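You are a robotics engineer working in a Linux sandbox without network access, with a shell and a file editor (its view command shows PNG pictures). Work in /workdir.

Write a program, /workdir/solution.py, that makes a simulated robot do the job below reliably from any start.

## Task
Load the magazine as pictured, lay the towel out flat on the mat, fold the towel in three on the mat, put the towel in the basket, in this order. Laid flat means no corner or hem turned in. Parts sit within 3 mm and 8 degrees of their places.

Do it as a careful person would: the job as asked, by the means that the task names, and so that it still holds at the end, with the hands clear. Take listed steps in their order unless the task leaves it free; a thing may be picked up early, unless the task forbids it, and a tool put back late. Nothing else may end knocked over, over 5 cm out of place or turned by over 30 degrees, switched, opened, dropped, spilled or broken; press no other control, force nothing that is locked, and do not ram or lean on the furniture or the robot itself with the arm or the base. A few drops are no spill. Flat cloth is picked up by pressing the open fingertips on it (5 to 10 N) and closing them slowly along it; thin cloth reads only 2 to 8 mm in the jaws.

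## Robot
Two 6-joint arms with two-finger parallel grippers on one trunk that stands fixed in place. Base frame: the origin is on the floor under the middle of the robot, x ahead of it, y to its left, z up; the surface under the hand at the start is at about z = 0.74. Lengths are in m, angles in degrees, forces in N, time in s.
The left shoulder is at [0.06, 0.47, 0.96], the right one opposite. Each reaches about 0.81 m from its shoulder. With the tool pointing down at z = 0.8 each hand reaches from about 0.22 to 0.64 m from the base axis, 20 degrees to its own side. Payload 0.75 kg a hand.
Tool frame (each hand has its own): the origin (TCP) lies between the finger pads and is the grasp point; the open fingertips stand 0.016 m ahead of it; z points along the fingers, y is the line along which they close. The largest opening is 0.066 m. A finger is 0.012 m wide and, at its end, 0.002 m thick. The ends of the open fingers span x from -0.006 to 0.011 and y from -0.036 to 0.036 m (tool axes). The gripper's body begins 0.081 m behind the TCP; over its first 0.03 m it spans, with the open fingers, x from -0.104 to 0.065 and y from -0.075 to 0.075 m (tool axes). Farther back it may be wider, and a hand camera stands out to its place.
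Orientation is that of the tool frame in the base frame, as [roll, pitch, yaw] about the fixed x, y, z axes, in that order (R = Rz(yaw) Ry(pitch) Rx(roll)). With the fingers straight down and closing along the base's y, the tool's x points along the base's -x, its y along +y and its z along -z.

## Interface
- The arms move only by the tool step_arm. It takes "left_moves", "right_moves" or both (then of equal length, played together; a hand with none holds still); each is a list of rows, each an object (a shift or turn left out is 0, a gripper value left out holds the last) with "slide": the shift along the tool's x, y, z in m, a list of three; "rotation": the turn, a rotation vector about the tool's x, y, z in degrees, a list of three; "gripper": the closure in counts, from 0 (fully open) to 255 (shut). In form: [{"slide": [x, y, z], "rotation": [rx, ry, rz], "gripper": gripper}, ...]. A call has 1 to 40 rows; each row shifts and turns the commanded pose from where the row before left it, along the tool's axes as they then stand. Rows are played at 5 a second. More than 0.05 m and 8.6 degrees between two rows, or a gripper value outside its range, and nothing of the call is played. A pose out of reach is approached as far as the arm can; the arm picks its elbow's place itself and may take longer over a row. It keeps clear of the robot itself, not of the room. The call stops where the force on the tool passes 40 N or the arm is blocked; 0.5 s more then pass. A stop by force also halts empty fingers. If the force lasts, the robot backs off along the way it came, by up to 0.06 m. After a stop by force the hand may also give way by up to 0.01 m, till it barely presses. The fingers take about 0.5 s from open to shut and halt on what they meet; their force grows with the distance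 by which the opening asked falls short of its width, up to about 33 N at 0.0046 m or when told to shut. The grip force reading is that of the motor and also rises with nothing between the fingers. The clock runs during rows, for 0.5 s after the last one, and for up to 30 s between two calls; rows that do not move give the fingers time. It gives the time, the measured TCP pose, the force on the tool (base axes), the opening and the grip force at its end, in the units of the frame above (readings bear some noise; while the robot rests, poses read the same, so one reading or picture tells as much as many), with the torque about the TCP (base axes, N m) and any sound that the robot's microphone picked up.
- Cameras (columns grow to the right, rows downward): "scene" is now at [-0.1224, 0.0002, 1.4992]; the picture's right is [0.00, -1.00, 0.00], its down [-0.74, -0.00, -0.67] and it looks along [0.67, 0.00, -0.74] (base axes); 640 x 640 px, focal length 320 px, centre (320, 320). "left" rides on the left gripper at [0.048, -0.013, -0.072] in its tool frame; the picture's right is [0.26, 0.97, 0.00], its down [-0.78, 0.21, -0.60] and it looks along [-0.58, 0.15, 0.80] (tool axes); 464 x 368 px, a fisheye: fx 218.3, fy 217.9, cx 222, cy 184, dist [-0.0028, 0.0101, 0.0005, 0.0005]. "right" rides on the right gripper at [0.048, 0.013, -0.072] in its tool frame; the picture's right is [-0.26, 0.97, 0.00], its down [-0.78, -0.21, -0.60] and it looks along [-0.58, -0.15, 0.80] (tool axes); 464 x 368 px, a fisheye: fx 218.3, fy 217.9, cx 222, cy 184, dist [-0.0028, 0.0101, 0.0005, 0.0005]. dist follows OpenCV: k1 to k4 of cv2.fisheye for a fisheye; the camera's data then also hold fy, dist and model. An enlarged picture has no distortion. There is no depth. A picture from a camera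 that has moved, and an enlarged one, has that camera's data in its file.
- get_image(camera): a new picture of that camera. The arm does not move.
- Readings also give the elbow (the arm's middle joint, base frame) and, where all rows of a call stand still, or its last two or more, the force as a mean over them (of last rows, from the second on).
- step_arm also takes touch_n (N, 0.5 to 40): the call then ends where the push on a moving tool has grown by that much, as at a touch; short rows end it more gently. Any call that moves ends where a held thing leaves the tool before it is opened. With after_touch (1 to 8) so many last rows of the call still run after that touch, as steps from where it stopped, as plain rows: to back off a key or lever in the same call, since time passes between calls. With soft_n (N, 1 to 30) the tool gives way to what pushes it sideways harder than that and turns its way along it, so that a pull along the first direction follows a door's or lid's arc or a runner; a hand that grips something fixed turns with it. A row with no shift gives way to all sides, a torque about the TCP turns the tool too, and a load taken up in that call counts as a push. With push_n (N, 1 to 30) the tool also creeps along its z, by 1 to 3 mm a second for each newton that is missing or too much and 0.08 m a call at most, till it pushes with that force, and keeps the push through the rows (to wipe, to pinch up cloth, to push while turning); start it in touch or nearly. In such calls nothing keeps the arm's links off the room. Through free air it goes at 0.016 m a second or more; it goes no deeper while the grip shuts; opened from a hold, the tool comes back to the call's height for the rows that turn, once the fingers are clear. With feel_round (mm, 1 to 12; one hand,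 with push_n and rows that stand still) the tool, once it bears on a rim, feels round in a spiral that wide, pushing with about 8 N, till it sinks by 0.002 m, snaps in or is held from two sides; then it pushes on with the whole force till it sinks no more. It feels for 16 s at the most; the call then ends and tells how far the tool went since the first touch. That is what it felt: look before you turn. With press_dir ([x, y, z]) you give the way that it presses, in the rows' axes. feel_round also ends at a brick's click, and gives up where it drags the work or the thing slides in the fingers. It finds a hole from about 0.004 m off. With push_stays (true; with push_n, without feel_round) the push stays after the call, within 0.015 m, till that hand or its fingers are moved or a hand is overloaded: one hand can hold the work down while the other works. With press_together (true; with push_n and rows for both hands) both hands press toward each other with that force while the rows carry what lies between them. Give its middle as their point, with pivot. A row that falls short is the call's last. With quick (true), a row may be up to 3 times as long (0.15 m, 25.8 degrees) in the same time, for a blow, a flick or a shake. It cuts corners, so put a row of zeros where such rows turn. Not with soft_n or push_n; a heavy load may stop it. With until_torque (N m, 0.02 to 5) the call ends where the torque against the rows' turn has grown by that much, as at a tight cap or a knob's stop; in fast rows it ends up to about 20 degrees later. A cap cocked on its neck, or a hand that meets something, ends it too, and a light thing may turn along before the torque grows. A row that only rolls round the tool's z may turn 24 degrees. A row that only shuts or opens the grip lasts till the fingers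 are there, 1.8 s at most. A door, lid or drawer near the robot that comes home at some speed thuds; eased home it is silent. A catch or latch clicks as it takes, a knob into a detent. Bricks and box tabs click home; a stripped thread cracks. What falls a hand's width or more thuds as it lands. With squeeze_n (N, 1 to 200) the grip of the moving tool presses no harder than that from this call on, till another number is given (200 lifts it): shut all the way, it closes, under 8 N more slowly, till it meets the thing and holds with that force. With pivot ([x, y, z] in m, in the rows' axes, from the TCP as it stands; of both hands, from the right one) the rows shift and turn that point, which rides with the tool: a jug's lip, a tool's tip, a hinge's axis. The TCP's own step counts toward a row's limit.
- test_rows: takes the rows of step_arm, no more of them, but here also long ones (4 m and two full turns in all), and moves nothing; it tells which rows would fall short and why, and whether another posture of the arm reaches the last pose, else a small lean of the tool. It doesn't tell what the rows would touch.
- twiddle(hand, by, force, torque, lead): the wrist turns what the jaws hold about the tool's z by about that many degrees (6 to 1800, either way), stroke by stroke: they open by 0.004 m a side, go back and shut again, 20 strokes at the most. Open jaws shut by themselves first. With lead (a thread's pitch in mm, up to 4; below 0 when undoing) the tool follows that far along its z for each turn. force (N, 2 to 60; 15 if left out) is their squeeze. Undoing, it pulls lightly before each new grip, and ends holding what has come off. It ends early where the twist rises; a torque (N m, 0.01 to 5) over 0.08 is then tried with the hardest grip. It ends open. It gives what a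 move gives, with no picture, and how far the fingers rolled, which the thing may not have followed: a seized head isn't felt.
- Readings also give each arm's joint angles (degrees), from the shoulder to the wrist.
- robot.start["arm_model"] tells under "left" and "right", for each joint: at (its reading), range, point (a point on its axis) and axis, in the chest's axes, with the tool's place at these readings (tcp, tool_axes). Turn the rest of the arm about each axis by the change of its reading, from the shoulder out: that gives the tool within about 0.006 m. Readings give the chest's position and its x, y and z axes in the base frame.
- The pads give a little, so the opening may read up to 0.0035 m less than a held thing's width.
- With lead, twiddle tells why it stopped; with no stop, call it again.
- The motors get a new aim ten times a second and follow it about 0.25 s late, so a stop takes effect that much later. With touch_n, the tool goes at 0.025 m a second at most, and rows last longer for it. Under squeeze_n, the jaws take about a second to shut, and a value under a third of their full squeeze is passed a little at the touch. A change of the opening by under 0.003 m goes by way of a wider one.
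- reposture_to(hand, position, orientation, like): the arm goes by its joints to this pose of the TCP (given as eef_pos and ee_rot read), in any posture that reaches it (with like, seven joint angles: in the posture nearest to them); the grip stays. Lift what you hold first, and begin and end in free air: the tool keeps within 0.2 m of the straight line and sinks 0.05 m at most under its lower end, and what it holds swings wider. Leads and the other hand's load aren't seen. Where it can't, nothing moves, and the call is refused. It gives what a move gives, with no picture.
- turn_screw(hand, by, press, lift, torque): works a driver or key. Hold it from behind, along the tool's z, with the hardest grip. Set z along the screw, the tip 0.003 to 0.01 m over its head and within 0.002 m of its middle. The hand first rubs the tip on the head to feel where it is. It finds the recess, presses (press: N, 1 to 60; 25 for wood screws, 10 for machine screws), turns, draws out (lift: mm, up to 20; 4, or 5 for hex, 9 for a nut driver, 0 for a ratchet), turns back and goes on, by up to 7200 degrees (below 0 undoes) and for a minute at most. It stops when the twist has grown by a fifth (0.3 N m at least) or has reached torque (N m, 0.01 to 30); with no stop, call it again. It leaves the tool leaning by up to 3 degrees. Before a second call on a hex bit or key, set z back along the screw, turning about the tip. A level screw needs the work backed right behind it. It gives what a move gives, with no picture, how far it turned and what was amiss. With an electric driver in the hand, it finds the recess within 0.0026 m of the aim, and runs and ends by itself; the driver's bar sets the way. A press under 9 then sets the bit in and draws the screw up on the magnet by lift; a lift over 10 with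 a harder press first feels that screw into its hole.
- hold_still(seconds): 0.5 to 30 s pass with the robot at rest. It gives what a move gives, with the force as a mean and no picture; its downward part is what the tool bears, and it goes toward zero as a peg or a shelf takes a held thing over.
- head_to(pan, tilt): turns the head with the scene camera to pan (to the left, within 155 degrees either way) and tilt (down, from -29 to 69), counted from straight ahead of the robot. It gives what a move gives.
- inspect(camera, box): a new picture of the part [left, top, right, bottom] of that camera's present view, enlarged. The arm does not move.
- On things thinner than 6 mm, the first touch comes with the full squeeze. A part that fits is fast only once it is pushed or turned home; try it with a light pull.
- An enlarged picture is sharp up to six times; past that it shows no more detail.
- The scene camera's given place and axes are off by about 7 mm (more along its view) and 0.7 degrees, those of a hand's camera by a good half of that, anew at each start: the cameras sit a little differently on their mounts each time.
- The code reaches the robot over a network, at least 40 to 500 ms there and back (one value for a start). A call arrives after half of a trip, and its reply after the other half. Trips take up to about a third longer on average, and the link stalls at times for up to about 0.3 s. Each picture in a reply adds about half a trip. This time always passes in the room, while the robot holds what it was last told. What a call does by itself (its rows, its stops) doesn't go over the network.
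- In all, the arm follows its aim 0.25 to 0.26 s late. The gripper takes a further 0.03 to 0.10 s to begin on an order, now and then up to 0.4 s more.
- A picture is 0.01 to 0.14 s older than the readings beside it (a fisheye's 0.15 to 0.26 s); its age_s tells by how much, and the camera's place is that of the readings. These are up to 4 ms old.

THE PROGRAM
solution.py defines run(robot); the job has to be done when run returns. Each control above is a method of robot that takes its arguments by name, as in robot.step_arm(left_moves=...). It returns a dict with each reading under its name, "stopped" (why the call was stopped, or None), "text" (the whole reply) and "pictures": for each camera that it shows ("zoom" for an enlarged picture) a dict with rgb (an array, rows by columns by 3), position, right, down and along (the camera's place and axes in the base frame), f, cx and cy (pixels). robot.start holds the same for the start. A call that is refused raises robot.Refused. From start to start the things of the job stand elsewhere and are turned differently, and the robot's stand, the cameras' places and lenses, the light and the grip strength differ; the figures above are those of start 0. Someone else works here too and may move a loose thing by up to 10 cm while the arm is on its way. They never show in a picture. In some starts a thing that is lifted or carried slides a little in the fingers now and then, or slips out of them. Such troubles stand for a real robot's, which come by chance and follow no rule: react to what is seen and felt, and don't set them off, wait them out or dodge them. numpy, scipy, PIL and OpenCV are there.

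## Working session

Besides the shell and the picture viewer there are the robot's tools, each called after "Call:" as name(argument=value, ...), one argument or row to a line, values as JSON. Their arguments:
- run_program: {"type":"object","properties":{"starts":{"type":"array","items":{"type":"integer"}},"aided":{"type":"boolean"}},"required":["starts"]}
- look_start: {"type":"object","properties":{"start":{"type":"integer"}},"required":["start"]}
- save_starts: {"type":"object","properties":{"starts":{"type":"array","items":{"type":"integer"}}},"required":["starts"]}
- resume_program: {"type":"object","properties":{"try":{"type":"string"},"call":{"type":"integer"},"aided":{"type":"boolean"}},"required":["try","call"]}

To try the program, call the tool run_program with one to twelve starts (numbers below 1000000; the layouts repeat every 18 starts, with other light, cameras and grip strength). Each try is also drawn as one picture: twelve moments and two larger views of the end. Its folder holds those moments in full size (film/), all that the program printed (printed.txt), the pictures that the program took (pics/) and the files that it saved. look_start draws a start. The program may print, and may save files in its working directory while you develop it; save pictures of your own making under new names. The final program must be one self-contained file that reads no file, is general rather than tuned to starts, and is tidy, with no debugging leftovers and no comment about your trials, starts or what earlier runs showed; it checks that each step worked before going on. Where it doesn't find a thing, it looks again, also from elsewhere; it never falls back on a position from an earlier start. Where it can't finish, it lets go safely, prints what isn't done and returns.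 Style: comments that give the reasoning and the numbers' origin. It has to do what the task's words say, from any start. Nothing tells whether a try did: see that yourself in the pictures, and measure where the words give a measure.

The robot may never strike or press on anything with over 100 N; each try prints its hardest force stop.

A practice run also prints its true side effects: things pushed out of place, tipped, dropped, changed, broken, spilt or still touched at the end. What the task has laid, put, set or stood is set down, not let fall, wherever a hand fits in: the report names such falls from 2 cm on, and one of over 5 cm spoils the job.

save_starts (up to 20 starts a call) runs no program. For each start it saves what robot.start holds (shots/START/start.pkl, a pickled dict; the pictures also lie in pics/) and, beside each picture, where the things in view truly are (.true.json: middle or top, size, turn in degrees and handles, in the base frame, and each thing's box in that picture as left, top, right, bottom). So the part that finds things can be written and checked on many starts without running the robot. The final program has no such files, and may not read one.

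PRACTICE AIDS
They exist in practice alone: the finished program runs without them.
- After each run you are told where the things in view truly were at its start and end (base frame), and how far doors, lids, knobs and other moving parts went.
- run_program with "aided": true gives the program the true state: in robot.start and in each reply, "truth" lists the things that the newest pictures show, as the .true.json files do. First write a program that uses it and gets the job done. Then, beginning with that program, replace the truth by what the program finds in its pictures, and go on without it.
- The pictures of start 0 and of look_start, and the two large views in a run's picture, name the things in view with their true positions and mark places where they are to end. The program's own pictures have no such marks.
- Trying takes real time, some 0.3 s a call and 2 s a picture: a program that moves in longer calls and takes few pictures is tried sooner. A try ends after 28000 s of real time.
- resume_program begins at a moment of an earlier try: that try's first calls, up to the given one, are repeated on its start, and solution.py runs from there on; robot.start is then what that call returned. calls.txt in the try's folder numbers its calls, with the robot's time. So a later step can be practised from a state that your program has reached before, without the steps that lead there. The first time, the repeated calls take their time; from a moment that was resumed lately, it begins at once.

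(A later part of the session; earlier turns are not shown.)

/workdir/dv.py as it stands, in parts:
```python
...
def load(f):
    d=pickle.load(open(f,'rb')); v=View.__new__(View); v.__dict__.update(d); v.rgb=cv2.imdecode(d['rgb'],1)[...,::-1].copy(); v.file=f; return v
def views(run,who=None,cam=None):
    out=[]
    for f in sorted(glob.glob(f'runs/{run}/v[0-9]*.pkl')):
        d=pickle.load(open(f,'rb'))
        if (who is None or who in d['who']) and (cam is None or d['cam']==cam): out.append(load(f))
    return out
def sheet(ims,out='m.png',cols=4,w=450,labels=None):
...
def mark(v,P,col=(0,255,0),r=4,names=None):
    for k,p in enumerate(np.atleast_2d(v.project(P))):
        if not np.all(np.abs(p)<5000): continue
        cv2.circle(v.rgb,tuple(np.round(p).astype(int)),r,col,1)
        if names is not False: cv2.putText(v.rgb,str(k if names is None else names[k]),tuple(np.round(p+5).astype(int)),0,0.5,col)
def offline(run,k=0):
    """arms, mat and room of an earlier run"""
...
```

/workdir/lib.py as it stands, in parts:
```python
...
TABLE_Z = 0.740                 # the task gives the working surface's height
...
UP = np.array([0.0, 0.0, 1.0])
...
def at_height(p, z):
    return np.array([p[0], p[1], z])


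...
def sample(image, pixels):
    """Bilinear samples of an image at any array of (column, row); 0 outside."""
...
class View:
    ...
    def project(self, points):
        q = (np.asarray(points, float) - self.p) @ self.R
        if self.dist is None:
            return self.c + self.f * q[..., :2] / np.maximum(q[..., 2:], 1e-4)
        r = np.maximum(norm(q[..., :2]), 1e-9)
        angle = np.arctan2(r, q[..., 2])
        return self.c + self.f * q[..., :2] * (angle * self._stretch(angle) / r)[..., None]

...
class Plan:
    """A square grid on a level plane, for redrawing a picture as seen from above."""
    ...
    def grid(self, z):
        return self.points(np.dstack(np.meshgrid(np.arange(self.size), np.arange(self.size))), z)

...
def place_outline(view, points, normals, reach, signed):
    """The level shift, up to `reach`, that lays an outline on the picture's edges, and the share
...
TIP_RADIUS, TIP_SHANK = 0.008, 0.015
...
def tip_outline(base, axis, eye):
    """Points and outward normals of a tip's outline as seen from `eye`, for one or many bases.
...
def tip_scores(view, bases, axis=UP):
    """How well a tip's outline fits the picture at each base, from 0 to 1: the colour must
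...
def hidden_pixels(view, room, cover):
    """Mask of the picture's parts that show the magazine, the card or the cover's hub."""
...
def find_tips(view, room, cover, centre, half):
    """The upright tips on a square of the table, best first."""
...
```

```bash
cd /workdir; cat src/c_calibration.py src/d_room.py
```

```text
# ----------------------------------------------------------------------------
# Calibration on the mat
# ----------------------------------------------------------------------------

def mat_region(view, seeds):
    """Pixels of the mat's colour that hang together with the seed points, or None."""
    image = blur(view.rgb, 0.8)
    pixels = view.project(seeds)
    pixels = pixels[view.inside(pixels, 2)]
    r, g, b = sample(image, pixels).T
    greenish = (g > 1.03 * r) & (g > 0.88 * b) & (g > 60)
    if greenish.sum() < 5:
        return None
    # Colours are compared with the seeds' in logarithms, which cancels light and colour cast.
    ratio = np.log(image + 4) - np.log(np.median(sample(image, pixels[greenish]), axis=0) + 4)
    light = ratio.mean(2)
    alike = (np.abs(light) < 0.25) & (norm(ratio - light[..., None]) < 0.06)
    count, labels = cv2.connectedComponents(cv2.morphologyEx(alike.astype(np.uint8), cv2.MORPH_OPEN, disc(1)))
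    hits = np.bincount(labels[tuple(np.round(pixels).astype(int).T[::-1])], minlength=count)
    hits[0] = 0
    return np.isin(labels, np.flatnonzero(hits >= max(3, 0.1 * hits.max()))) if hits.max() >= 3 else None


def mat_edge_bearings(view, mat):
    """Rays to the places where the mat borders on the table, to a fraction of a pixel."""
    steps = np.linspace(-0.13, 0.13, 9)
    region = mat_region(view, mat.point([[a, b] for a in steps for b in steps]))
    if region is None:
        return np.zeros((0, 3))
    pixels = np.vstack(outlines(region)).astype(float)
    soft = blur(region, 2)
    outward = -unit(sample(np.dstack([cv2.Sobel(soft, -1, 1, 0), cv2.Sobel(soft, -1, 0, 1)]), pixels))
    along = np.arange(-4, 6.01, 0.25)
    profile = sample(blur(view.rgb, 0.8), pixels[:, None] + along[:, None] * outward[:, None])
    inner, outer = profile[:, :5].mean(1), profile[:, -5:].mean(1)
    # The table is a darker grey; black fingers or the red towel only hide the edge.
    table = (outer[:, 1] > 0.3 * inner[:, 1]) & (outer[:, 1] < 0.85 * inner[:, 1]) & (outer[:, 0] < 1.25 * outer[:, 1])
    slope = profile[:, :-2, 1] - profile[:, 2:, 1]
    weight = np.maximum(slope - 0.5 * slope.max(1, keepdims=True), 0) ** 2
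    offset = weight @ along[1:-1] / (weight.sum(1) + 1e-9)
    return view.bearings((pixels + offset[:, None] * outward)[table][::3])


def off_the_sides(bearings, p, R, mat):
    """Angle of each ray from each of the mat's four sides, for a camera at p, R."""
    corners = mat.corners() - p
    return bearings @ R.T @ unit(np.cross(corners, np.roll(corners, -1, 0))).T


def fit_camera_to_mat(view, mat):
    """The camera pose that lays the seen edges on the mat's sides: (p, R, rays, their sides)."""
    bearings = mat_edge_bearings(view, mat)
    if len(bearings) < 40:
        return None

    def misses(x):
        return off_the_sides(bearings, view.p + x[:3], turn(x[3:]) @ view.R, mat) * view.f[0]

    x, every = np.zeros(6), np.arange(len(bearings))
    for tolerance in (20, 10, 5, 2, 1, 0.5):            # pixels
        sides = np.abs(misses(x)).argmin(1)
        x = least_squares(lambda x: np.r_[0.5 * robust(misses(x)[every, sides] / tolerance), x[:3] / 0.02, x[3:] / 0.07],
                          x, method="lm").x
    good = np.abs(misses(x)[every, sides]) < 0.8
    if good.mean() < 0.6 or np.sum(np.bincount(sides[good], minlength=4) >= 8) < 3:
        return None
    return view.p + x[:3], turn(x[3:]) @ view.R, bearings[good], sides[good]


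def find_mat(view):
    """The mat in a picture of the head's camera, as a rectangle, or None."""
    plan = Plan([0.55, 0.0], 0.55, 0.005)
    top = blur(plan.draw(view, MAT_Z), 1) + 4
    r, g, b = np.moveaxis(top, 2, 0)
    # The mat is the largest patch that is both greener and lighter than the table, and plain.
    green = np.clip(np.log(g * g / (r * b)), -0.3, 0.3) + 0.3 * np.log(np.minimum(g, 150))
    rough = np.minimum(np.abs(cv2.Laplacian(np.log(g), -1)), 0.1)
    side = int(0.3 / plan.cell)
    score = cv2.blur(green - 5 * rough, (side, side), borderType=cv2.BORDER_CONSTANT)
    centre = plan.points(cv2.minMaxLoc(score)[3], MAT_Z)
    steps = np.linspace(-0.1, 0.1, 7)
    region = mat_region(view, centre + [[a, b, 0] for a in steps for b in steps])
    if region is None:
        return None
    middle, size, yaw = cv2.minAreaRect(view.on_plane(outlines(region)[0], MAT_Z)[:, :2].astype(np.float32))
    if np.abs(np.array(size) - MAT_SIDE).max() > 0.04:
        return None
    return Rectangle(at_height(middle, MAT_Z), wrap(yaw, 90), [MAT_SIDE, MAT_SIDE])


def calibrate_head(rig):
    """Find the mat and correct the head's camera so that it shows a level square of the
    right size. From here on the mat defines the coordinates."""
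    for pan, tilt in ((0, 52), (-8, 46), (8, 58)):
        rig.take(rig.robot.head_to(pan=pan, tilt=tilt))
        mat = find_mat(rig.look())
        if mat is None:
            continue
        view = rig.look_over(mat.centre, 0.22)
        fit = fit_camera_to_mat(view, mat)
        if fit is not None:
            rig.head_fix = fit[0] - view.p, fit[1] @ view.R.T
            rig.look()
            return mat
    raise Trouble("the mat was not found")


def finger_end_bearings(view, arm):
    """Rays to the short near edge of each finger's end, seen dark against the mat, with the
    edges' places in the tool's axes. The end is 12 mm wide and 2 mm thick (robot's data)."""
    green = blur(view.rgb[..., 1], 0.7)
    threshold = (np.percentile(green, 80) + np.percentile(green, 10)) / 2
    fine = cv2.resize(green, None, fx=4, fy=4, interpolation=cv2.INTER_CUBIC)
    pixels = (np.vstack(outlines(fine < threshold)) + 0.5) / 4 - 0.5
    tcp, R = arm.tcp
    eye, rays = R.T @ (view.raw[0] - tcp), view.bearings(pixels) @ (R.T @ view.raw[1]).T
    points = eye + rays * ((FINGER_END[2] - eye[2]) / rays[:, 2])[:, None]
    found = []
    for sign in (-1, 1):
        edge = FINGER_END + [0.0058, sign * (arm.opening / 2 + 0.001), 0]
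        near = np.flatnonzero((np.abs(points[:, 1] - edge[1]) < 0.011) & (np.abs(points[:, 0] - edge[0]) < 0.016))
        if len(near) == 0:
            return []
        top = near[points[near, 0] > points[near, 0].max() - 0.0004]
        if np.ptp(points[top, 1]) > 0.004:
            return []
        middle = [points[top, 0].mean(), (points[top, 1].min() + points[top, 1].max()) / 2, FINGER_END[2]]
        found.append((unit(view.raw[1].T @ R @ (middle - eye)), view.raw[1].T @ (tcp + R @ edge - view.raw[0])))
    return found


def calibrate_arm(rig, arm, mat):
    """Fit the joints' offsets and the camera's mount to views of the mat and of the fingers."""
    s = arm.side
    sightings, fingers = [], []

    def sight():
        view = rig.look(arm)
        fit = fit_camera_to_mat(view, mat)
        if fit is not None:
            sightings.append((view.raw, fit[2], fit[3]))

    def misses(x):
        errors = x[:6], x[6:9], x[9:]
        parts = [off_the_sides(rays, *arm.place_camera(*raw, errors), mat)[np.arange(len(rays)), sides] * 218
                 for raw, rays, sides in sightings]
        return parts, [(unit(turn(x[12:]).T @ (edge - x[9:12])) - ray) * 218 for ray, edge in fingers]

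    def solve():
        # The priors are the sizes of the errors that the robot's data give.
        spread = np.r_[np.radians([2, 1.5, 1.5, 4, 4, 4]), 0.008, 0.008, 0.002, [0.005] * 3, [0.008] * 3]
        x = np.r_[arm.offsets, arm.shift, arm.mount]
        for tolerance in (5, 0.5):
            def residuals(x):
                edges, ends = misses(x)
                return np.concatenate([0.5 * robust(e / tolerance) for e in edges] + [e / 0.1 for e in ends] + [x / spread])
            x = least_squares(residuals, x, method="lm").x
        arm.goal = arm.goal + x[:6] - arm.offsets
        arm.offsets, arm.shift, arm.mount = x[:6], x[6:9], x[9:]
        return np.median(np.abs(np.concatenate(misses(x)[0])))

    # Stations over the robot's half of the mat, clear of the card behind it. They spread over
    # reach, height and the turn of the wrist: x and y from the mat's middle, z, yaw, lean, roll.
    stations = [(-0.14, 0.08, 0.87, -10, 0, 0), (-0.08, 0.06, 0.80, -30, 0, 0), (-0.10, 0.05, 0.97, 20, 5, 12),
                (-0.08, 0.24, 0.98, -75, -5, -10), (-0.03, 0.22, 0.90, -85, 0, 0), (-0.19, 0.12, 0.90, -15, 15, -12),
                (-0.12, 0.14, 1.02, -50, -12, 10), (-0.08, 0.12, 0.89, -110, 0, 0), (-0.14, 0.2, 1.05, -30, 5, 0),
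                (-0.12, 0.1, 0.94, 40, 0, 0)]
    for x, y, z, yaw, lean, roll in stations:
        p = at_height(mat.centre + [x, s * y, 0], z)
        R = arm.leaned_out(p, pointing(s * yaw, lean) @ turn([np.radians(s * roll), 0, 0]))
        if R is None:
            continue
        rig.go(arm, p, R, swing=True, speed=0.25, opening=0.05, rest=2)
        if z > 0.85:
            sight()
        else:
            # Low over the mat, both finger ends stand out against it.
            for opening in (0.06, 0.025):
                rig.grip([arm], opening, rest=3)
                fingers += finger_end_bearings(rig.enlarge([110, 60, 334, 284], arm), arm)
        if len(sightings) >= 7:
            break
    if len(sightings) < 4 or len(fingers) < 2 or solve() > 0.6:
        raise Trouble("the %s arm could not be calibrated" % arm.name)


def parked(arm):
    """A pose high up at the side, where an arm hides nothing of the table from the head."""
    return np.array([0.22, arm.side * 0.57, 1.08]), pointing(0)


def park(rig, *arms):
    rig.move({arm: [parked(arm)] for arm in arms}, swing=True, speed=0.25)


def calibrate(rig):
    for arm in rig.arms:
        rig.anchor(arm)
    park(rig, *rig.arms)
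    mat = calibrate_head(rig)
    for arm in rig.arms:
        calibrate_arm(rig, arm, mat)
        park(rig, arm)
    return mat


# ----------------------------------------------------------------------------
# The things that stand on the table, and keeping the hands clear of them
# ----------------------------------------------------------------------------

# The magazine's measures, triangulated from the head's and a hand's pictures.
CUP_COUNT = 10
CUP_RING = 0.047                # from the pin to a cup's middle
CUP_OUTER, CUP_INNER = 0.0121, 0.0090
CUP_FLOOR_Z, CUP_RIM_Z = TABLE_Z + 0.023, TABLE_Z + 0.034
POST_Z, PIN_Z = TABLE_Z + 0.049, TABLE_Z + 0.074
PLATE_SIDE, PLATE_Z = 0.137, TABLE_Z + 0.010
# The instruction card leans back, and the basket is a shallow tray (measured likewise).
CARD_WIDTH, CARD_HEIGHT, CARD_LEAN = 0.42, 0.27, np.radians(25)
BASKET_SIZE, BASKET_RIM_Z = (0.35, 0.16), TABLE_Z + 0.04
# The robot's own trunk: front and top as test_rows reports them, with 1 cm to spare.
TRUNK_X, TRUNK_Z = 0.17, 0.872


def box_points(xs, ys, zs, step=0.014):
    axes = [np.linspace(a, b, int(np.ceil((b - a) / step)) + 1) for a, b in (xs, ys, zs)]
    points = np.stack(np.meshgrid(*axes), -1).reshape(-1, 3)
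    return points[np.any((points == points.min(0)) | (points == points.max(0)), axis=1)]


# The hand's body in the tool's axes, from the finger ends, as its side views show it:
# the jaws' rail, the camera, the housing opposite it, and the wrist.
HAND_BODY = np.vstack([box_points((-0.028, 0.024), (-0.077, 0.077), (-0.122, -0.088)),
                       box_points((0.035, 0.061), (-0.022, 0.022), (-0.110, -0.087)),
                       box_points((-0.118, -0.060), (-0.025, 0.025), (-0.155, -0.109)),
                       box_points((-0.042, 0.030), (-0.030, 0.030), (-0.240, -0.120), 0.03)])


def finger_points(opening):
    """Points on both wedge-shaped fingers, in the tool's axes from the finger ends."""
    return np.array([[x, sign * (opening / 2 + y), -d] for d in np.arange(0, 0.09, 0.005) for sign in (-1, 1)
                     for x in np.linspace(-0.006 - 0.37 * min(d, 0.07), 0.006 + 0.2 * min(d, 0.07), 4)
                     for y in (0.11 * d, 0.002 + 0.42 * min(d, 0.06))])


def edge_search(view, image, points, normals, reach, signed):
    """Look across a model's outline, up to `reach` pixels, for the strongest edge.

    `normals` point out of the outline. A signed edge must get lighter that way.
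    Returns the edge pixels, the normals in the picture and the edges' contrast.
    """
    pixels = view.project(points)
    tangent = unit(view.project(points + 1e-4 * np.cross(normals, points - view.p)) - pixels)
    across = tangent[:, ::-1] * [-1, 1]
    across *= np.sign(np.sum(across * (view.project(points + 1e-4 * normals) - pixels), 1))[:, None]
    steps = np.arange(-reach - 1, reach + 1.01, 0.5)
    profile = sample(image, pixels[:, None] + steps[:, None] * across[:, None])
    slope = profile[:, 4:] - profile[:, :-4]
    slope = slope if signed else norm(slope)
    weight = np.maximum(slope - 0.7 * slope.max(1, keepdims=True), 0) ** 2
    offset = weight @ steps[2:-2] / (weight.sum(1) + 1e-9)
    return pixels + offset[:, None] * across, across, slope.max(1) * view.inside(pixels, reach + 2)


def fit_outline(view, image, outline, start, spread, reaches, contrast, signed=True):
    """Adjust a model's parameters till its outline lies on the picture's edges.

    `outline(x)` gives points and outward normals, `spread` how far each parameter is trusted,
    `reaches` the shrinking search widths in m. Returns x and the share of the outline found.
    """
    x, spread = np.array(start, float), np.array(spread, float)
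    scale = view.f[0] / norm(outline(x)[0].mean(0) - view.p)        # pixels per m
    for reach in reaches:
        reach = max(reach * scale, 2.0)
        edges, across, strength = edge_search(view, image, *outline(x), reach, signed)
        seen = strength > contrast

        def misses(x):
            return np.sum((view.project(outline(x)[0]) - edges) * across, 1)[seen]

        x = x + spread * least_squares(
            lambda step: np.r_[robust(misses(x + spread * step) / (0.25 * reach)), (x - start) / spread + step],
            np.zeros(len(x)), method="lm").x
    return x, np.sum(np.abs(misses(x)) < max(0.0004 * scale, 0.8)) / len(seen)


def place_outline(view, points, normals, reach, signed):
    """The level shift, up to `reach`, that lays an outline on the picture's edges, and the share
    of it found. A signed outline has the darker red inside; any other, some change of colour."""
    image = np.log(blur(view.rgb[..., 0] if signed else view.rgb, 1.2) + 20)
    steps = np.arange(-reach, reach + 1e-6, 0.0005)
    shifts = np.array([[a, b, 0] for a in steps for b in steps])
    inner, outer = (sample(image, view.project(points + shifts[:, None] + step * normals)) for step in (-0.0006, 0.0006))
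    contrast = np.minimum(outer - inner if signed else norm(outer - inner), 0.4).mean(1)
    x, share = fit_outline(view, image, lambda x: (points + [*x, 0], normals), shifts[contrast.argmax(), :2],
                           [0.005, 0.005], (0.001, 0.001), 0.1 if signed else 0.04, signed)
    return np.array([*x, 0]), share


def blueness(rgb):
    r, g, b = np.moveaxis(blur(rgb, 0.8), -1, 0)
    return (b - r) / (b + r + 20)


class Magazine:
    """The magazine's place. Cups are numbered counter-clockwise."""

    def __init__(self, x, y, yaw):
        self.centre, self.yaw = np.array([x, y, CUP_FLOOR_Z]), yaw
        self.cups = self.centre + CUP_RING * np.array([direction(yaw + 36 * k + 18) for k in range(CUP_COUNT)])


def cup_edges(view, magazine):
    """The dark cups' edges against the light disc: the cup of each edge point, the point's
    offset from that cup's floor, and its normal towards the light side."""
    round_ = np.array([direction(a) for a in range(0, 360, 15)])
    cups, offsets, normals = [], [], []
    for k, cup in enumerate(magazine.cups):
        facing = round_ @ unit(at_height(view.p - cup, 0))
        # Against the disc one sees the rim's far side and the foot's near side; inside a cup
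        # the floor is bounded by the rim's near side and the foot's far side.
        for radius, z, outward, near in ((CUP_OUTER, CUP_RIM_Z - 0.001, 1, -1), (CUP_OUTER, CUP_FLOOR_Z + 0.001, 1, 1),
                                         (CUP_INNER - 0.0004, CUP_RIM_Z - 0.001, -1, 1), (CUP_INNER, CUP_FLOOR_Z - 0.001, -1, -1)):
            part = round_[facing * near > 0.6]
            offsets.append(radius * part + (z - CUP_FLOOR_Z) * UP)
            normals.append(outward * part)
            cups += [k] * len(part)
    return np.array(cups), np.vstack(offsets), np.vstack(normals)


def fit_magazine(view, guess, reaches=(0.003, 0.002, 0.001, 0.001)):
    """The magazine that lays the cups' edges on the picture's, and the share of edges found."""
    cups, offsets, normals = cup_edges(view, guess)
    x, share = fit_outline(view, blur(view.rgb[..., 0], 0.8), lambda x: (Magazine(*x).cups[cups] + offsets, normals),
                           [*guess.centre[:2], guess.yaw], [0.01, 0.01, 10], reaches, 10)
    return Magazine(*x), share


def find_magazine(rig):
    """The light disc ringed with dark cups on a blue plate, on the left arm's side."""
    plan = Plan([0.55, 0.3], 0.4, 0.003)
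    top = plan.draw(rig.scene, CUP_FLOOR_Z)
    light, blue = np.log(blur(top[..., 0], 0.8) + 10), blueness(top)
    offsets = np.dstack(np.meshgrid(*[np.arange(-25, 26) * plan.cell] * 2))
    radius, sector = norm(offsets), np.degrees(np.arctan2(offsets[..., 1], offsets[..., 0])) // 45 % 8

    def mean(image, where):
        return cv2.filter2D(image, -1, (where / where.sum()).astype(np.float32))

    ring = (radius > 0.038) & (radius < 0.062)
    lightest = np.max([mean(light, ring & (sector == k)) for k in range(8)], axis=0)
    score = np.minimum(mean(light, radius < 0.03) - lightest, 4 * mean(blue, radius > 0.038) + 0.2)
    steps = np.arange(-0.016, 0.0161, 0.002)
    shifts = np.array([[a, b, 0] for a in steps for b in steps])
    for _ in range(3):
        cell = cv2.minMaxLoc(score)[3]
        centre = plan.points(cell, CUP_FLOOR_Z)
        view = rig.look_over(centre, 0.09)
        # Try places and turns around the find, and refine the one with the most contrast at its edges.
        red, best = blur(view.rgb[..., 0], 2), (-np.inf,)
        for yaw in range(-18, 18, 3):
            guess = Magazine(*centre[:2], yaw)
            cups, offsets, normals = cup_edges(view, guess)
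            edges = guess.cups[cups] + offsets + shifts[:, None]
            contrast = (sample(red, view.project(edges + 0.0015 * normals))
                        - sample(red, view.project(edges - 0.0015 * normals))).mean(1)
            best = max(best, (contrast.max(), *(centre + shifts[contrast.argmax()])[:2], yaw))
        magazine, share = fit_magazine(view, Magazine(*best[1:]))
        if share > 0.28:
            rims = np.array([direction(a) * 0.0105 + (CUP_RIM_Z - CUP_FLOOR_Z) * UP for a in range(0, 360, 30)])
            tint = sample(blueness(view.rgb), view.project(magazine.cups[:, None] + rims)).mean(1)
            magazine.blue = tint > np.median(tint)
            return magazine
        cv2.circle(score, cell, 25, -9, -1)
    raise Trouble("the magazine was not found")


def best_placing(image, plan, pattern, yaws):
    """Where, and at which turn, a pattern of weights over (along, across) fits a plan best."""
    reach = int(0.24 / plan.cell)
    offsets = np.dstack(np.meshgrid(*[np.arange(-reach, reach + 1) * plan.cell] * 2))
    best = (-np.inf,)
    for yaw in yaws:
        weights = pattern(offsets @ direction(yaw)[:2], offsets @ direction(yaw + 90)[:2]).astype(np.float32)
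        _, value, _, cell = cv2.minMaxLoc(cv2.filter2D(image, -1, weights / np.abs(weights).sum()))
        best = max(best, (value, yaw, cell))
    return best[0], plan.points(best[2], TABLE_Z), best[1]


def find_card(view, mat):
    """The card's foot: a long straight step from the table to white paper, beyond the mat's middle."""
    plan = Plan([mat.centre[0] + 0.25, mat.centre[1] + 0.15], 0.45, 0.003)
    light = np.log(blur(plan.draw(view, TABLE_Z).min(2), 0.7) + 10)
    light[plan.grid(0)[..., 0] < mat.centre[0] + 0.08] = np.median(light)
    _, centre, yaw = best_placing(light, plan, lambda u, v: np.sign(u) * (np.abs(u) < 0.009) * (np.abs(v) < CARD_WIDTH / 2),
                                  np.arange(-30, 30.1, 1.5))
    return Rectangle(centre, yaw, [0, CARD_WIDTH])


def find_basket(view):
    """The blue tray on the right arm's side, as the rectangle of its rim, or None."""
    plan = Plan([0.6, -0.42], 0.42, 0.004)
    blue = blueness(view.rgb)
    length, width = BASKET_SIZE

    def tray(u, v):
        outside = np.maximum(np.abs(u) - length / 2, np.abs(v) - width / 2)
        return 1.0 * (outside < 0) - 1.5 * (outside > 0.015) * (outside < 0.05)

    value, centre, yaw = best_placing(plan.draw(view, BASKET_RIM_Z - 0.02, blue), plan, tray, range(-180, 0, 4))
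    if value < 0.04:
        return None
    rough = Rectangle(centre, yaw, BASKET_SIZE)
    everywhere = np.dstack(np.meshgrid(*map(np.arange, view.rgb.shape[1::-1])))
    near = rough.outside(view.on_plane(everywhere, BASKET_RIM_Z - 0.02)) < 0.035
    inside, around = np.median(blue[near]), np.percentile(blue[near], 10)
    mask = cv2.morphologyEx((near & (blue > (inside + around) / 2)).astype(np.uint8), cv2.MORPH_CLOSE, disc(3))
    seen = outlines(mask)[0]
    # The box and the blue patch must reach equally far in every direction of the picture.
    ways = np.array([direction(a)[:2] for a in range(0, 360, 5)]).T

    def misses(x):
        corners = Rectangle([x[0], x[1], TABLE_Z], x[2], BASKET_SIZE).corners()
        box = view.project(np.vstack([corners, corners + (BASKET_RIM_Z - TABLE_Z) * UP]))
        return robust(((box @ ways).max(0) - (seen @ ways).max(0)) / 2)

    x = least_squares(misses, [*centre[:2], yaw], x_scale=[0.01, 0.01, 2]).x
    return Rectangle([x[0], x[1], TABLE_Z], x[2], BASKET_SIZE)


class Room:
    """What stands on the table."""

    def __init__(self, rig, mat):
        self.mat = mat
        self.card = find_card(rig.scene, mat)
        self.magazine = find_magazine(rig)
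        self.basket = find_basket(rig.scene)
        self.posts = []             # loose round things as (middle, radius, height of the top, its edge's rounding)

    def gap(self, points, skip=None):
        """The least distance of any of the points from a thing, below 0 inside one.
        A loose thing that stands at `skip` is left out."""
        z, centre = points[:, 2], self.magazine.centre
        behind, along = self.card.local(points).T
        gaps = [np.max([(z - TABLE_Z) * np.sin(CARD_LEAN) - behind * np.cos(CARD_LEAN),
                        np.abs(along) - CARD_WIDTH / 2, z - TABLE_Z - CARD_HEIGHT], axis=0),
                np.maximum(Rectangle(centre, self.magazine.yaw, [PLATE_SIDE] * 2).outside(points), z - PLATE_Z),
                np.maximum(points[:, 0] - TRUNK_X, z - TRUNK_Z)]
        if self.basket is not None:
            gaps.append(np.maximum(np.abs(self.basket.outside(points) + 0.003) - 0.003, z - BASKET_RIM_Z))
        posts = [post for post in self.posts if skip is None or norm((post[0] - skip)[:2]) > 0.01]
        posts += [(centre, 0.062, CUP_FLOOR_Z, 0), (centre, 0.011, POST_Z, 0), (centre, 0.005, PIN_Z, 0.002)]
        for middle, radius, top, rounding in posts:
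            beyond = np.array([norm((points - middle)[:, :2]) - radius, z - top]) + rounding
            gaps.append(norm(np.maximum(beyond, 0), 0) + np.minimum(beyond.max(0), 0) - rounding)
        return np.min(gaps)

    def clearance(self, p, R, opening, skip=None):
        """How far a hand at this pose stays from everything. The body, whose place is
        known less well than the fingers', counts as 4 mm larger."""
        body = p + HAND_BODY @ R.T
        return min(self.gap(p + finger_points(opening) @ R.T, skip),
                   self.gap(body) - 0.004, body[:, 2].min() - MAT_Z - 0.004)

    def passable(self, arm, joints, poses, opening, skip=None, margin=0.002):
        """Whether an arm can go from these joints along straight lines through the poses."""
        try:
            for p, R in poses:
                p0, R0 = arm.pose_of(joints)
                spin = turn_vector(R0.T @ R)
                count = int(max(norm(p - p0) / 0.03, norm(spin) / 0.25)) + 1
                for share in np.arange(1, count + 1) / count:
                    pose = p0 + share * (p - p0), R0 @ turn(share * spin)
                    joints, before = arm.solve(*pose, joints), joints
                    if np.abs(joints - before).max() > 1 or self.clearance(*pose, opening, skip) < margin:
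                        return False
        except OutOfReach:
            return False
        return True


def travel(rig, room, arm, p, R, opening, lowest=TABLE_Z + 0.085):
    """Take an empty hand up, across and down to a pose, as low as the things in its way allow."""
    p0, R0 = arm.aim()
    if norm(p - p0) < 0.03 and norm(turn_vector(R0.T @ R)) < 0.1:
        return rig.go(arm, p, R, speed=0.1, opening=opening)
    for z in lowest + np.array([0, 0.05, 0.11, 0.18]):
        # Away from the table the fingers stand as the arm reaches best.
        up, over = at_height(p0, max(z, p0[2])), at_height(p, max(z, p[2]))
        ends = [(up, arm.leaned_out(up, R0)), (over, arm.leaned_out(over, R))]
        if any(end[1] is None for end in ends):
            continue
        # The joints turn evenly between the two, so the wrist never winds up.
        start, end = arm.solve(*ends[0], arm.goal), arm.solve(*ends[1])
        if all(room.clearance(*arm.pose_of(start + share * (end - start)), MAX_OPENING) > 0.005
               for share in np.linspace(0, 1, 15)):
            if up[2] > p0[2] + 0.001:
                rig.move({arm: ends[:1]}, speed=0.15)
            rig.move({arm: ends[1:]}, speed=0.25, swing=True, opening=opening)
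            return rig.go(arm, p, R, speed=0.12, rest=1) if over[2] > p[2] + 0.001 else None
    raise Trouble("the %s hand has no free way" % arm.name)


def withdraw(rig, room, arm):
    """Take an empty hand out of the head's view."""
    p, R = parked(arm)
    if norm(arm.aim()[0] - p) > 0.01:
        travel(rig, room, arm, p, R, MAX_OPENING)
```

```bash
cd /workdir; cat dev/hooks.py dv.py build.sh mkstate.py dev/tr_mag.py dev/e15.py dev/e10.py; ls runs
```

```text
# ---- development hooks (not part of the final program) ----
import pickle, time, base64, zlib
np.set_printoptions(precision=4,suppress=True,linewidth=170)
_N=[0]; LAGS=[]
def log(*a):
    with open('log.txt','a') as f: print(*a,file=f)
def mm(x): return (np.asarray(x)*1e3).round(1)
def trace(cls,name,fmt=lambda s,a,r:r):
    f=getattr(cls,name)
    def g(s,*a,**k):
        r=f(s,*a,**k); log('[%.0f #%d v%d]'%(_RIG[0].reply['time_s'],_RIG[0].robot.n,_N[0]),name,fmt(s,a,r)); return r
    setattr(cls,name,g)
_RIG=[None]
def _wrap():
    c0=Rig._correct
    def corr(self,view,arm):
        v=c0(self,view,arm); _N[0]+=1
        d={k:x for k,x in v.__dict__.items()}; d['rgb']=cv2.imencode('.png',v.rgb[...,::-1])[1]
        d['cam']=arm.name if arm else 'scene'; d['poses']={a.name:a.pose() for a in self.arms}; d['open']={a.name:a.opening for a in self.arms}
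        import traceback; d['who']=[f.name for f in traceback.extract_stack()[-7:-1]]
        d['t']=self.reply['time_s']; d['truth']=getattr(self,'truth',None); v.n=_N[0]
        pickle.dump(d,open('v%03d.pkl'%_N[0],'wb')); return v
    Rig._correct=corr
    t0=Rig.take
    def take(self,r):
        if 'truth' in r: self.truth=r['truth']
        odd={k:x for k,x in r.items() if not k.startswith(('left_','right_','chest','head','time','left joints','right joints','text','truth','pictures')) and x}
        odd={k:x for k,x in odd.items() if not k.startswith(('stopped ','stops so'))}
        if odd: log('  [%.0f]'%r['time_s'],str(odd)[:260])
        return t0(self,r)
    Rig.take=take
    p0=Rig.play
    def play(self,tracks,openings,rest,**o):
        g={a:a.goal for a in tracks}
        out=p0(self,tracks,openings,rest,**o)
        if out is None:
            for a in tracks:
                last=tracks[a][-1]-(tracks[a][-2] if len(tracks[a])>1 else g[a])
                LAGS.append((a.name,a.goal.copy(),a.drift.copy(),a.lag(a.goal,a.drift)+a.trim+a.goal-a.offsets-a.joints,last,rest,a.goal-g[a]))
        return out
    Rig.play=play
_wrap()
def dump_state(rig,mat):
    pickle.dump(dict(head=rig.head_fix,mat=(mat.centre,mat.yaw),arms={a.name:(a.offsets,a.shift,a.mount) for a in rig.arms}),open('state.pkl','wb'))
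def show(rig,arm,tag=''):
    p,R=arm.pose(); q,Q=arm.aim()
    log('  [%.0f]'%rig.reply['time_s'],tag,arm.name,p.round(4),'err',((p-q)*1e3).round(1),np.degrees(turn_vector(R@Q.T)).round(1),'F',arm.force,'w',arm.opening)
def truth(rig,name):
    return [t for t in rig.truth if t['name']==name]
def run(robot):
    t0=time.time()
    try: main(robot)
    finally:
        pickle.dump(LAGS,open('lags.pkl','wb')); print('wall',round(time.time()-t0))
def towel_truth(rig):
    t=truth(rig,'towel'); return (np.array(t[0]['own_corners'])+rig.tshift,t[0]['lies_open']) if t else (None,None)
def begin(robot):
    rig=Rig(robot); mat=calibrate(rig); dump_state(rig,mat)
    if 'truth' in robot.start: rig.tshift=mat.centre-[x for x in robot.start['truth'] if x['name']=='mat'][0]['top']
    return rig,mat
_c0=Rig.look; _e0=Rig.enlarge
class _Spy:
    def __init__(s,robot,rig): s.r=robot; s.rig=rig; s.n=0
    def __getattr__(s,k):
        f=getattr(s.r,k)
        if not callable(f) or k=='Refused': return f
        def g(**kw):
            r=f(**kw); s.n+=1
            if isinstance(r,dict) and 'truth' in r: s.rig.truth=r['truth']
            return r
        return g
_i0=Rig.__init__
def _init(self,robot): _i0(self,robot); _RIG[0]=self; self.robot=_Spy(robot,self)
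Rig.__init__=_init
def resume(robot,run):
    """state of an earlier run is embedded by build.sh as STATE"""
    st,model,tm=pickle.loads(zlib.decompress(base64.b64decode(STATE)))
    class R0:
        Refused=robot.Refused
        def __getattr__(s,k): return getattr(robot,k)
    r=R0(); r.start=dict(robot.hold_still(seconds=0.5)); r.start['arm_model']=model
    r.start['pictures']={n:robot.get_image(camera=n)['pictures'][n] for n in ('left','right')}
    rig=Rig(r); rig.head_fix=st['head']; mat=Rectangle(st['mat'][0],st['mat'][1],[0.36,0.36]); rig.tshift=mat.centre-tm
    for a in rig.arms:
        a.offsets,a.shift,a.mount=st['arms'][a.name]; a.goal=a.joints+a.offsets; rig.anchor(a)
    dump_state(rig,mat); rig.look()
    return rig,mat
from lib import *
import pickle,glob
np.set_printoptions(precision=4,suppress=True,linewidth=170)
def load(f):
    d=pickle.load(open(f,'rb')); v=View.__new__(View); v.__dict__.update(d); v.rgb=cv2.imdecode(d['rgb'],1)[...,::-1].copy(); v.file=f; return v
def views(run,who=None,cam=None):
    out=[]
    for f in sorted(glob.glob(f'runs/{run}/v[0-9]*.pkl')):
        d=pickle.load(open(f,'rb'))
        if (who is None or who in d['who']) and (cam is None or d['cam']==cam): out.append(load(f))
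    return out
def sheet(ims,out='m.png',cols=4,w=450,labels=None):
    T=[]
    for k,i in enumerate(ims):
        lab=labels[k] if labels else ''
        if isinstance(i,View): lab=lab or i.file[5:-4].replace('start','s')+' %.0fs'%i.t; i=i.rgb
        if i.ndim==2: i=np.dstack([np.clip(i*(255 if i.max()<=1 else 1),0,255).astype(np.uint8)]*3)
        i=cv2.resize(i,(w,int(i.shape[0]*w/i.shape[1])),interpolation=cv2.INTER_AREA if w<i.shape[1] else cv2.INTER_CUBIC); i=np.ascontiguousarray(i)
        cv2.putText(i,lab,(3,13),0,0.45,(255,255,0),1,cv2.LINE_AA); T.append(i)
    h=max(i.shape[0] for i in T); W=np.zeros((h*((len(T)+cols-1)//cols),w*cols,3),np.uint8)
    for k,i in enumerate(T): W[k//cols*h:k//cols*h+i.shape[0],k%cols*w:k%cols*w+w]=i
    cv2.imwrite(out,W[...,::-1])
import json
def start_truth(s):
    T=json.load(open(glob.glob(f'shots/{s%18}/pics/*scene*.true.json')[0]))
    return T['things'] if isinstance(T,dict) else T
def state(run): return pickle.load(open(f'runs/{run}/state.pkl','rb'))
def shift_of(run):
    s=int(run.split('start')[1]); return state(run)['mat'][0]-[t for t in start_truth(s) if t['name']=='mat'][0]['top']
def mark(v,P,col=(0,255,0),r=4,names=None):
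    for k,p in enumerate(np.atleast_2d(v.project(P))):
        if not np.all(np.abs(p)<5000): continue
        cv2.circle(v.rgb,tuple(np.round(p).astype(int)),r,col,1)
        if names is not False: cv2.putText(v.rgb,str(k if names is None else names[k]),tuple(np.round(p+5).astype(int)),0,0.5,col)
def offline(run,k=0):
    """arms, mat and room of an earlier run"""
    st=state(run); mat=Rectangle(st['mat'][0],st['mat'][1],[.36,.36]); s0=pickle.load(open('shots/%d/start.pkl'%(int(run.split('start')[1])%18),'rb'))
    arms=[Arm(n,s0) for n in ('left','right')]
    for a in arms: a.offsets,a.shift,a.mount=st['arms'][a.name]
    class FR:
        def look_over(s,c,h): return views(run,'find_magazine')[k]
    r=FR(); r.scene=views(run,'look','scene')[2]
    return arms,mat,Room(r,mat)
#!/bin/bash
# usage: build.sh experiment.py   (dev build)
cd /workdir; cat src/[a-y]_*.py > lib.py; cat lib.py dev/hooks.py "$@" > solution.py; python3 -c "import ast;ast.parse(open('solution.py').read())"
import sys,pickle,zlib,base64
from dv import *
run=sys.argv[1]; s=int(run.split('start')[1])
st=pickle.load(open(f'shots/{s%18}/start.pkl','rb'))
print('STATE=%r'%base64.b64encode(zlib.compress(pickle.dumps((state(run),st['arm_model'],np.array([t for t in start_truth(s) if t['name']=='mat'][0]['top']))))))
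trace(Loader,'survey',lambda s,a,r:([t.kind[0] for t in s.tips],s.cover and s.cover.foot))
trace(Loader,'pick',lambda s,a,r:(a[0].kind,a[0].foot,int(a[1]),a[2],None if r is None else mm(r),s.arm.opening))
trace(Loader,'insert',lambda s,a,r:(r,mm(s.shifts[-1]),mm(s.arm.pose()[0]+s.arm.pose()[1]@a[1]-a[2])))
trace(Loader,'move')
def main(robot):
    rig,mat=begin(robot); rig.look(); room=Room(rig,mat); log('call',rig.robot.n)
    try: Loader(rig,room).run()
    except Trouble as e: print(e)
    print('call',rig.robot.n)
def inward_of(v,c,r=0.04):
    im=v.rgb.astype(float); red=(im[...,0]>1.5*im[...,1])&(im[...,0]>40)
    pl=Plan(c,r,0.001); m=pl.draw(v,TABLE_Z,red.astype(np.uint8))>0; G=pl.grid(TABLE_Z); m&=norm(G-at_height(c,TABLE_Z))<r
    return unit(at_height(G[m].mean(0)-c,0))
def pinch(rig,arm,p,R,opening=0.04):
    rig.go(arm,p+[0,0,0.07],R,swing=True,opening=opening)
    rig.go(arm,p+[0,0,0.012],speed=0.1); rig.go(arm,p,speed=0.03); rig.pinch([arm])
    rig.go(arm,p+[0,0,0.05],speed=0.06); show(rig,arm,'up')
def tt(rig,ref=0):
    c,o=towel_truth(rig); print(rig.robot.n,None if c is None else ((c-ref)*1000).round().astype(int).tolist(),o)
def main(robot):
    rig,mat=begin(robot); L,Rr=rig.arms
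    rig.look(); C,_=towel_truth(rig)
    v=rig.look_over(C.mean(0),0.17); inward=inward_of(v,C[3]); yaw=20+wrap(heading(inward)-20,180)
    p=at_height(C[3]+0.033*inward,TABLE_Z+0.004)
    pinch(rig,Rr,p,pointing(yaw))
    rig.go(Rr,at_height(p,0.95),speed=0.12)
    H=np.array([0.38,-0.10,1.21])
    for yaw in (10,95,50):
        rig.go(Rr,H,pointing(yaw,65),speed=0.15,swing=True,rest=8); rig.look_at([H+[0,0.2,0.03],H-[0,0.2,0.47]]); tt(rig,H)
    for q,yaw in (((0.30,0.12,0.98),-70),((0.46,0.12,0.98),-100)):
        q=np.array(q)
        if L.reaches(q,pointing(yaw,60)): rig.go(L,q,pointing(yaw,60),swing=True,rest=2,opening=0.066); rig.look(L)
    park(rig,L)
    a=np.array([mat.centre[0]-0.06,mat.centre[1]+0.05,1.17]); b=np.array([mat.centre[0]-0.06,mat.centre[1]-0.32,0.78])
    Ra=Rr.leaned_out(a,pointing(50,50),40)
    rig.go(Rr,a,Ra,swing=True,rest=3)
    rig.go(Rr,(a+b)/2-[0,0.03,0],pointing(50,35),speed=0.12); rig.go(Rr,b,pointing(50,0),speed=0.12); rig.look_over(mat.centre-[0.05,0.12,0],0.27); tt(rig)
    rig.go(Rr,at_height(b,0.755)); rig.grip([Rr],0.04); rig.go(Rr,at_height(b,0.9)); park(rig,Rr); rig.look_over(mat.centre-[0.05,0.12,0],0.27); tt(rig)
002_start0
003_start0
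004_start1
004_start11
004_start12
004_start13
004_start2
004_start3
004_start5
004_start6
005_start0
006_start0
006_start4
006_start7
006_start9
007_start0
007_start9
008_start0
008_start12
008_start5
009_start0
009_start12
009_start2
009_start4
009_start5
009_start8
010_start0
010_start12
010_start8
011_start0
012_start0
012_start12
012_start5
012_start8
013_start8
014_start0
014_start10
014_start12
014_start17
014_start3
014_start8
015_start11
015_start12
015_start15
015_start3
015_start4
015_start6
```

```bash
cd /workdir; for r in 015_start3 015_start6 015_start11; do echo == $r; grep -v "^call" runs/$r/log.txt | cut -c1-190 | grep -B3 -A3 -E "False|None|stopped" | head -42; done
```

```text
== 015_start3
[86 #50 v24] survey (['p', 'p', 'p', 'p', 'p', 'c', 'c', 'c', 'c', 'c'], array([0.5744, 0.4365, 0.74  ]))
[100 #58 v26] pick ('plain', array([0.4038, 0.1175, 0.74  ]), -45, 0, array([-2.3, -0.2,  7.8]), 0.0144)
  [119] {'stopped': 'stopped in row 3 (left hand): the force on the tool passed its limit at 40 N (the readings are from after the stop); the commanded pose is now the measured one', 'the le
  [120] {'stops so far': '1, the hardest at 40 N'}
[120 #65 v27] insert (np.False_, array([ 1.3, -2. ,  0. ]), array([ 1.6, -1.3,  6.9]))
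  [121] {'stops so far': '1, the hardest at 40 N'}
  [123] {'stops so far': '1, the hardest at 40 N'}
  [124] {'stops so far': '1, the hardest at 40 N'}
  [125] {'stops so far': '1, the hardest at 40 N'}
  [135] {'stopped': 'stopped in row 3 (left hand): the force on the tool passed its limit at 40 N (the readings are from after the stop); the commanded pose is now the measured one', 'the le
  [136] {'stops so far': '2, the hardest at 40 N'}
[136 #72 v28] insert (np.False_, array([ 1.3, -1.7,  0. ]), array([ 1.5, -1.5,  4.6]))
  [138] {'stops so far': '2, the hardest at 40 N'}
  [139] {'stops so far': '2, the hardest at 40 N'}
  [140] {'stops so far': '2, the hardest at 40 N'}
  [142] {'stops so far': '2, the hardest at 40 N'}
  [153] {'stopped': 'stopped in row 3 (left hand): the force on the tool passed its limit at 40 N (the readings are from after the stop); the commanded pose is now the measured one', 'the le
  [154] {'stops so far': '3, the hardest at 40 N'}
[154 #79 v29] insert (np.False_, array([ 1.3, -2.1,  0. ]), array([ 1.6, -1.3,  5.1]))
  [156] {'stops so far': '3, the hardest at 40 N'}
  [162] {'stops so far': '3, the hardest at 40 N'}
  [163] {'stops so far': '3, the hardest at 40 N'}
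  [165] {'stops so far': '3, the hardest at 40 N'}
[165 #83 v29] move False
  [166] {'stops so far': '3, the hardest at 40 N'}
  [170] {'stops so far': '3, the hardest at 40 N'}
[170 #86 v30] survey (['p', 'p', 'p', 'p', 'p', 'c', 'c', 'c', 'c', 'c'], array([0.5744, 0.4365, 0.74  ]))
--
  [248] {'stops so far': '3, the hardest at 40 N'}
  [249] {'stops so far': '3, the hardest at 40 N'}
  [250] {'stops so far': '3, the hardest at 40 N'}
  [253] {'stopped': 'stopped in row 3 (left hand): it sank and bears again, or is held from two sides; the commanded pose is now the measured one', 'the left tool went since the first touch'
  [254] {'stops so far': '3, the hardest at 40 N'}
[254 #149 v42] insert (np.True_, array([ 0.6, -1.1,  0. ]), array([0.5, 0.3, 1.1]))
  [255] {'stops so far': '3, the hardest at 40 N'}
--
  [312] {'stops so far': '3, the hardest at 40 N'}
  [313] {'stops so far': '3, the hardest at 40 N'}
  [314] {'stops so far': '3, the hardest at 40 N'}
  [318] {'stopped': 'stopped in row 3 (left hand): the force on the tool passed its limit at 40 N (the readings are from after the stop); the commanded pose is now the measured one', 'the le
  [319] {'stops so far': '4, the hardest at 40 N'}
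[319 #199 v51] insert (np.True_, array([ 0.8, -2.1,  0. ]), array([ 1.1, -0.6,  0.5]))
== 015_start6
[80 #52 v26] survey (['p', 'p', 'p', 'p', 'p', 'c', 'c', 'c', 'c', 'c'], array([0.4695, 0.3291, 0.74  ]))
[95 #60 v28] pick ('plain', array([0.387 , 0.0889, 0.74  ]), -45, 0, array([-4.3,  0.8,  6.9]), 0.0147)
  [118] {'the left tool went since the first touch': [0.0003, -0.0013, 0.0001]}
[119 #67 v29] insert (np.False_, array([-0.5,  0.6,  0. ]), array([ 1.3, -0.9,  5.1]))
  [141] {'the left tool went since the first touch': [0.0005, -0.0012, 0.0002]}
[141 #74 v30] insert (np.False_, array([-0.3,  0.6,  0. ]), array([ 2. , -1.4,  4.9]))
  [157] {'stopped': 'stopped in row 3 (left hand): the force on the tool passed its limit at 40 N (the readings are from after the stop); the commanded pose is now the measured one', 'the le
  [158] {'stops so far': '1, the hardest at 40 N'}
[158 #81 v31] insert (np.False_, array([-0.5,  0.8,  0. ]), array([ 4.5, -2.1,  6.4]))
  [160] {'stops so far': '1, the hardest at 40 N'}
  [165] {'stops so far': '1, the hardest at 40 N'}
  [166] {'stops so far': '1, the hardest at 40 N'}
  [167] {'stops so far': '1, the hardest at 40 N'}
[167 #85 v31] move False
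  [168] {'stops so far': '1, the hardest at 40 N'}
  [173] {'stops so far': '1, the hardest at 40 N'}
[173 #88 v32] survey (['p', 'p', 'p', 'p', 'p', 'c', 'c', 'c', 'c', 'c'], array([0.4695, 0.3291, 0.74  ]))
== 015_start11
[78 #50 v24] survey (['p', 'p', 'p', 'p', 'p', 'c', 'c', 'c', 'c', 'c'], array([0.5727, 0.4661, 0.74  ]))
[90 #58 v26] pick ('plain', array([0.5914, 0.2543, 0.74  ]), -15, 0, array([-0.7,  0. ,  9.5]), 0.0147)
  [99] {'stopped': 'stopped in row 3 (left hand): it sank and bears again, or is held from two sides; the commanded pose is now the measured one', 'the left tool went since the first touch':
[100 #65 v27] insert (np.True_, array([-2. , -0.5,  0. ]), array([-0.1, -0.1, -0.4]))
[102 #67 v27] move True
[110 #76 v29] pick ('plain', array([0.4232, 0.2071, 0.74  ]), 0, 0, array([ 0.2,  0. , 10.4]), 0.0147)
--
[179 #126 v38] pick ('plain', array([0.2465, 0.2191, 0.74  ]), -30, 0, array([-2. ,  0.6, 11.6]), 0.0147)
[184 #131 v39] insert (np.True_, array([-2.1, -0.5,  0. ]), array([ 1. , -1. ,  1.6]))
[187 #133 v39] move True
[192 #137 v40] pick ('coated', array([0.4647, 0.3331, 0.74  ]), -90, 0, None, 0.0438)
[192 #137 v40] move False
[197 #140 v41] survey (['c', 'c', 'c', 'c', 'c'], array([0.5727, 0.4661, 0.74  ]))
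[204 #143 v42] pick ('coated', array([0.4647, 0.3331, 0.74  ]), -90, 0, None, 0.0438)
[204 #143 v42] move False
[209 #146 v43] survey (['c', 'c', 'c', 'c', 'c'], array([0.5727, 0.4661, 0.74  ]))
[220 #154 v45] pick ('coated', array([0.3727, 0.2724, 0.74  ]), -30, 0, array([-1.2,  0.1,  9.7]), 0.0147)
[226 #159 v46] insert (np.True_, array([-1.5, -0.5,  0. ]), array([-0.5, -0.1,  0.9]))
--
[284 #209 v55] move True
[290 #212 v56] survey (['c'], array([0.5727, 0.4661, 0.74  ]))
[290 #213 v57] survey (['c'], array([0.5727, 0.4661, 0.74  ]))
[299 #216 v58] pick ('coated', array([0.4647, 0.3331, 0.74  ]), -90, 0, None, 0.0442)
[299 #216 v58] move False
[304 #219 v59] survey (['c'], array([0.5727, 0.4661, 0.74  ]))
[311 #222 v60] pick ('coated', array([0.4647, 0.3331, 0.74  ]), -90, 0, None, 0.0442)
[311 #222 v60] move False
[317 #225 v61] survey (['c'], array([0.5727, 0.4661, 0.74  ]))
[324 #228 v62] pick ('coated', array([0.4647, 0.3331, 0.74  ]), -90, 0, None, 0.0442)
[324 #228 v62] move False
[329 #231 v63] survey (['c'], array([0.5727, 0.4661, 0.74  ]))
[336 #234 v64] pick ('coated', array([0.4647, 0.3331, 0.74  ]), -90, 0, None, 0.0442)
[336 #234 v64] move False
[342 #237 v65] survey (['c'], array([0.5727, 0.4661, 0.74  ]))
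```

```bash
cd /workdir; cat src/[a-y]_*.py > lib.py; cat > t1.py <<'E'
from dv import *
for run in ('015_start11','015_start3','015_start4','015_start6','015_start12','015_start15'):
    arms,mat,room=offline(run); out=[]
    for v in views(run,'pick'):
        p,R=v.poses['left']
        if v.open['left']<0.03 or v.open['left']>0.05: continue
        c=at_height(p,TABLE_Z); pl=Plan(c,0.012,0.002); B=pl.grid(TABLE_Z).reshape(-1,3); s=tip_scores(v,B)
        out.append('%.2f/%d'%(s.max(),sample(hidden_pixels(v,room,None),v.project(B[s.argmax()]+TIP_SHANK*UP)[None])[0]))
    print(run,*out)
E
python3 t1.py
```

```text
015_start11 1.00/0 0.97/0 1.00/0 1.00/0 1.00/0 0.72/0 0.79/0 1.00/0 0.94/0 0.95/0 0.92/0 0.73/0 0.81/0 0.74/0 0.81/0
015_start3 0.81/0 0.80/0 1.00/0 1.00/0 1.00/0 1.00/0 0.75/0 0.92/0 0.92/0 0.98/0 0.95/0 0.44/0
015_start4 1.00/0 1.00/0 1.00/0 1.00/0 0.95/0 0.90/0 0.94/0 0.93/0 0.88/0 0.92/0 0.38/0Traceback (most recent call last):
  File "/workdir/t1.py", line 3, in <module>
    arms,mat,room=offline(run); out=[]
                  ~~~~~~~^^^^^
  File "/workdir/dv.py", line 43, in offline
    return arms,mat,Room(r,mat)
                    ~~~~^^^^^^^
  File "/workdir/lib.py", line 973, in __init__
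    self.magazine = find_magazine(rig)
                    ~~~~~~~~~~~~~^^^^^
  File "/workdir/lib.py", line 911, in find_magazine
    raise Trouble("the magazine was not found")
lib.Trouble: the magazine was not found
```

```bash
cd /workdir; cat > t1.py <<'E'
from dv import *
run='015_start11'
arms,mat,room=offline(run); ims=[]
for n in (40,42,58):
    v=load(f'runs/{run}/v%03d.pkl'%n); foot=np.array([0.4647,0.3331,0.74])
    T=find_tips(v,room,None,foot,0.012); print([(t.kind,t.foot) for t in T])
    for t in T:
        P,N=tip_outline(t.foot,UP,v.p); print(place_outline(v,P,N,0.002,False)); mark(v,P,r=2,names=False)
    ims.append(v)
sheet(ims,cols=3)
E
python3 t1.py
```

```text
[('coated', array([0.4587, 0.3451, 0.74  ])), ('coated', array([0.4647, 0.3271, 0.74  ]))]
(array([-0.0015, -0.001 ,  0.    ]), np.float64(0.3333333333333333))
(array([-0.0004, -0.0008,  0.    ]), np.float64(0.5833333333333334))
[('coated', array([0.4587, 0.3451, 0.74  ])), ('coated', array([0.4647, 0.3271, 0.74  ]))]
(array([-0.0015, -0.0012,  0.    ]), np.float64(0.2916666666666667))
(array([-0.0007, -0.0009,  0.    ]), np.float64(0.5))
[('coated', array([0.4587, 0.3451, 0.74  ])), ('coated', array([0.4647, 0.3271, 0.74  ]))]
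(array([-0.0011, -0.0014,  0.    ]), np.float64(0.3333333333333333))
(array([-0.0007, -0.0011,  0.    ]), np.float64(0.4583333333333333))
```

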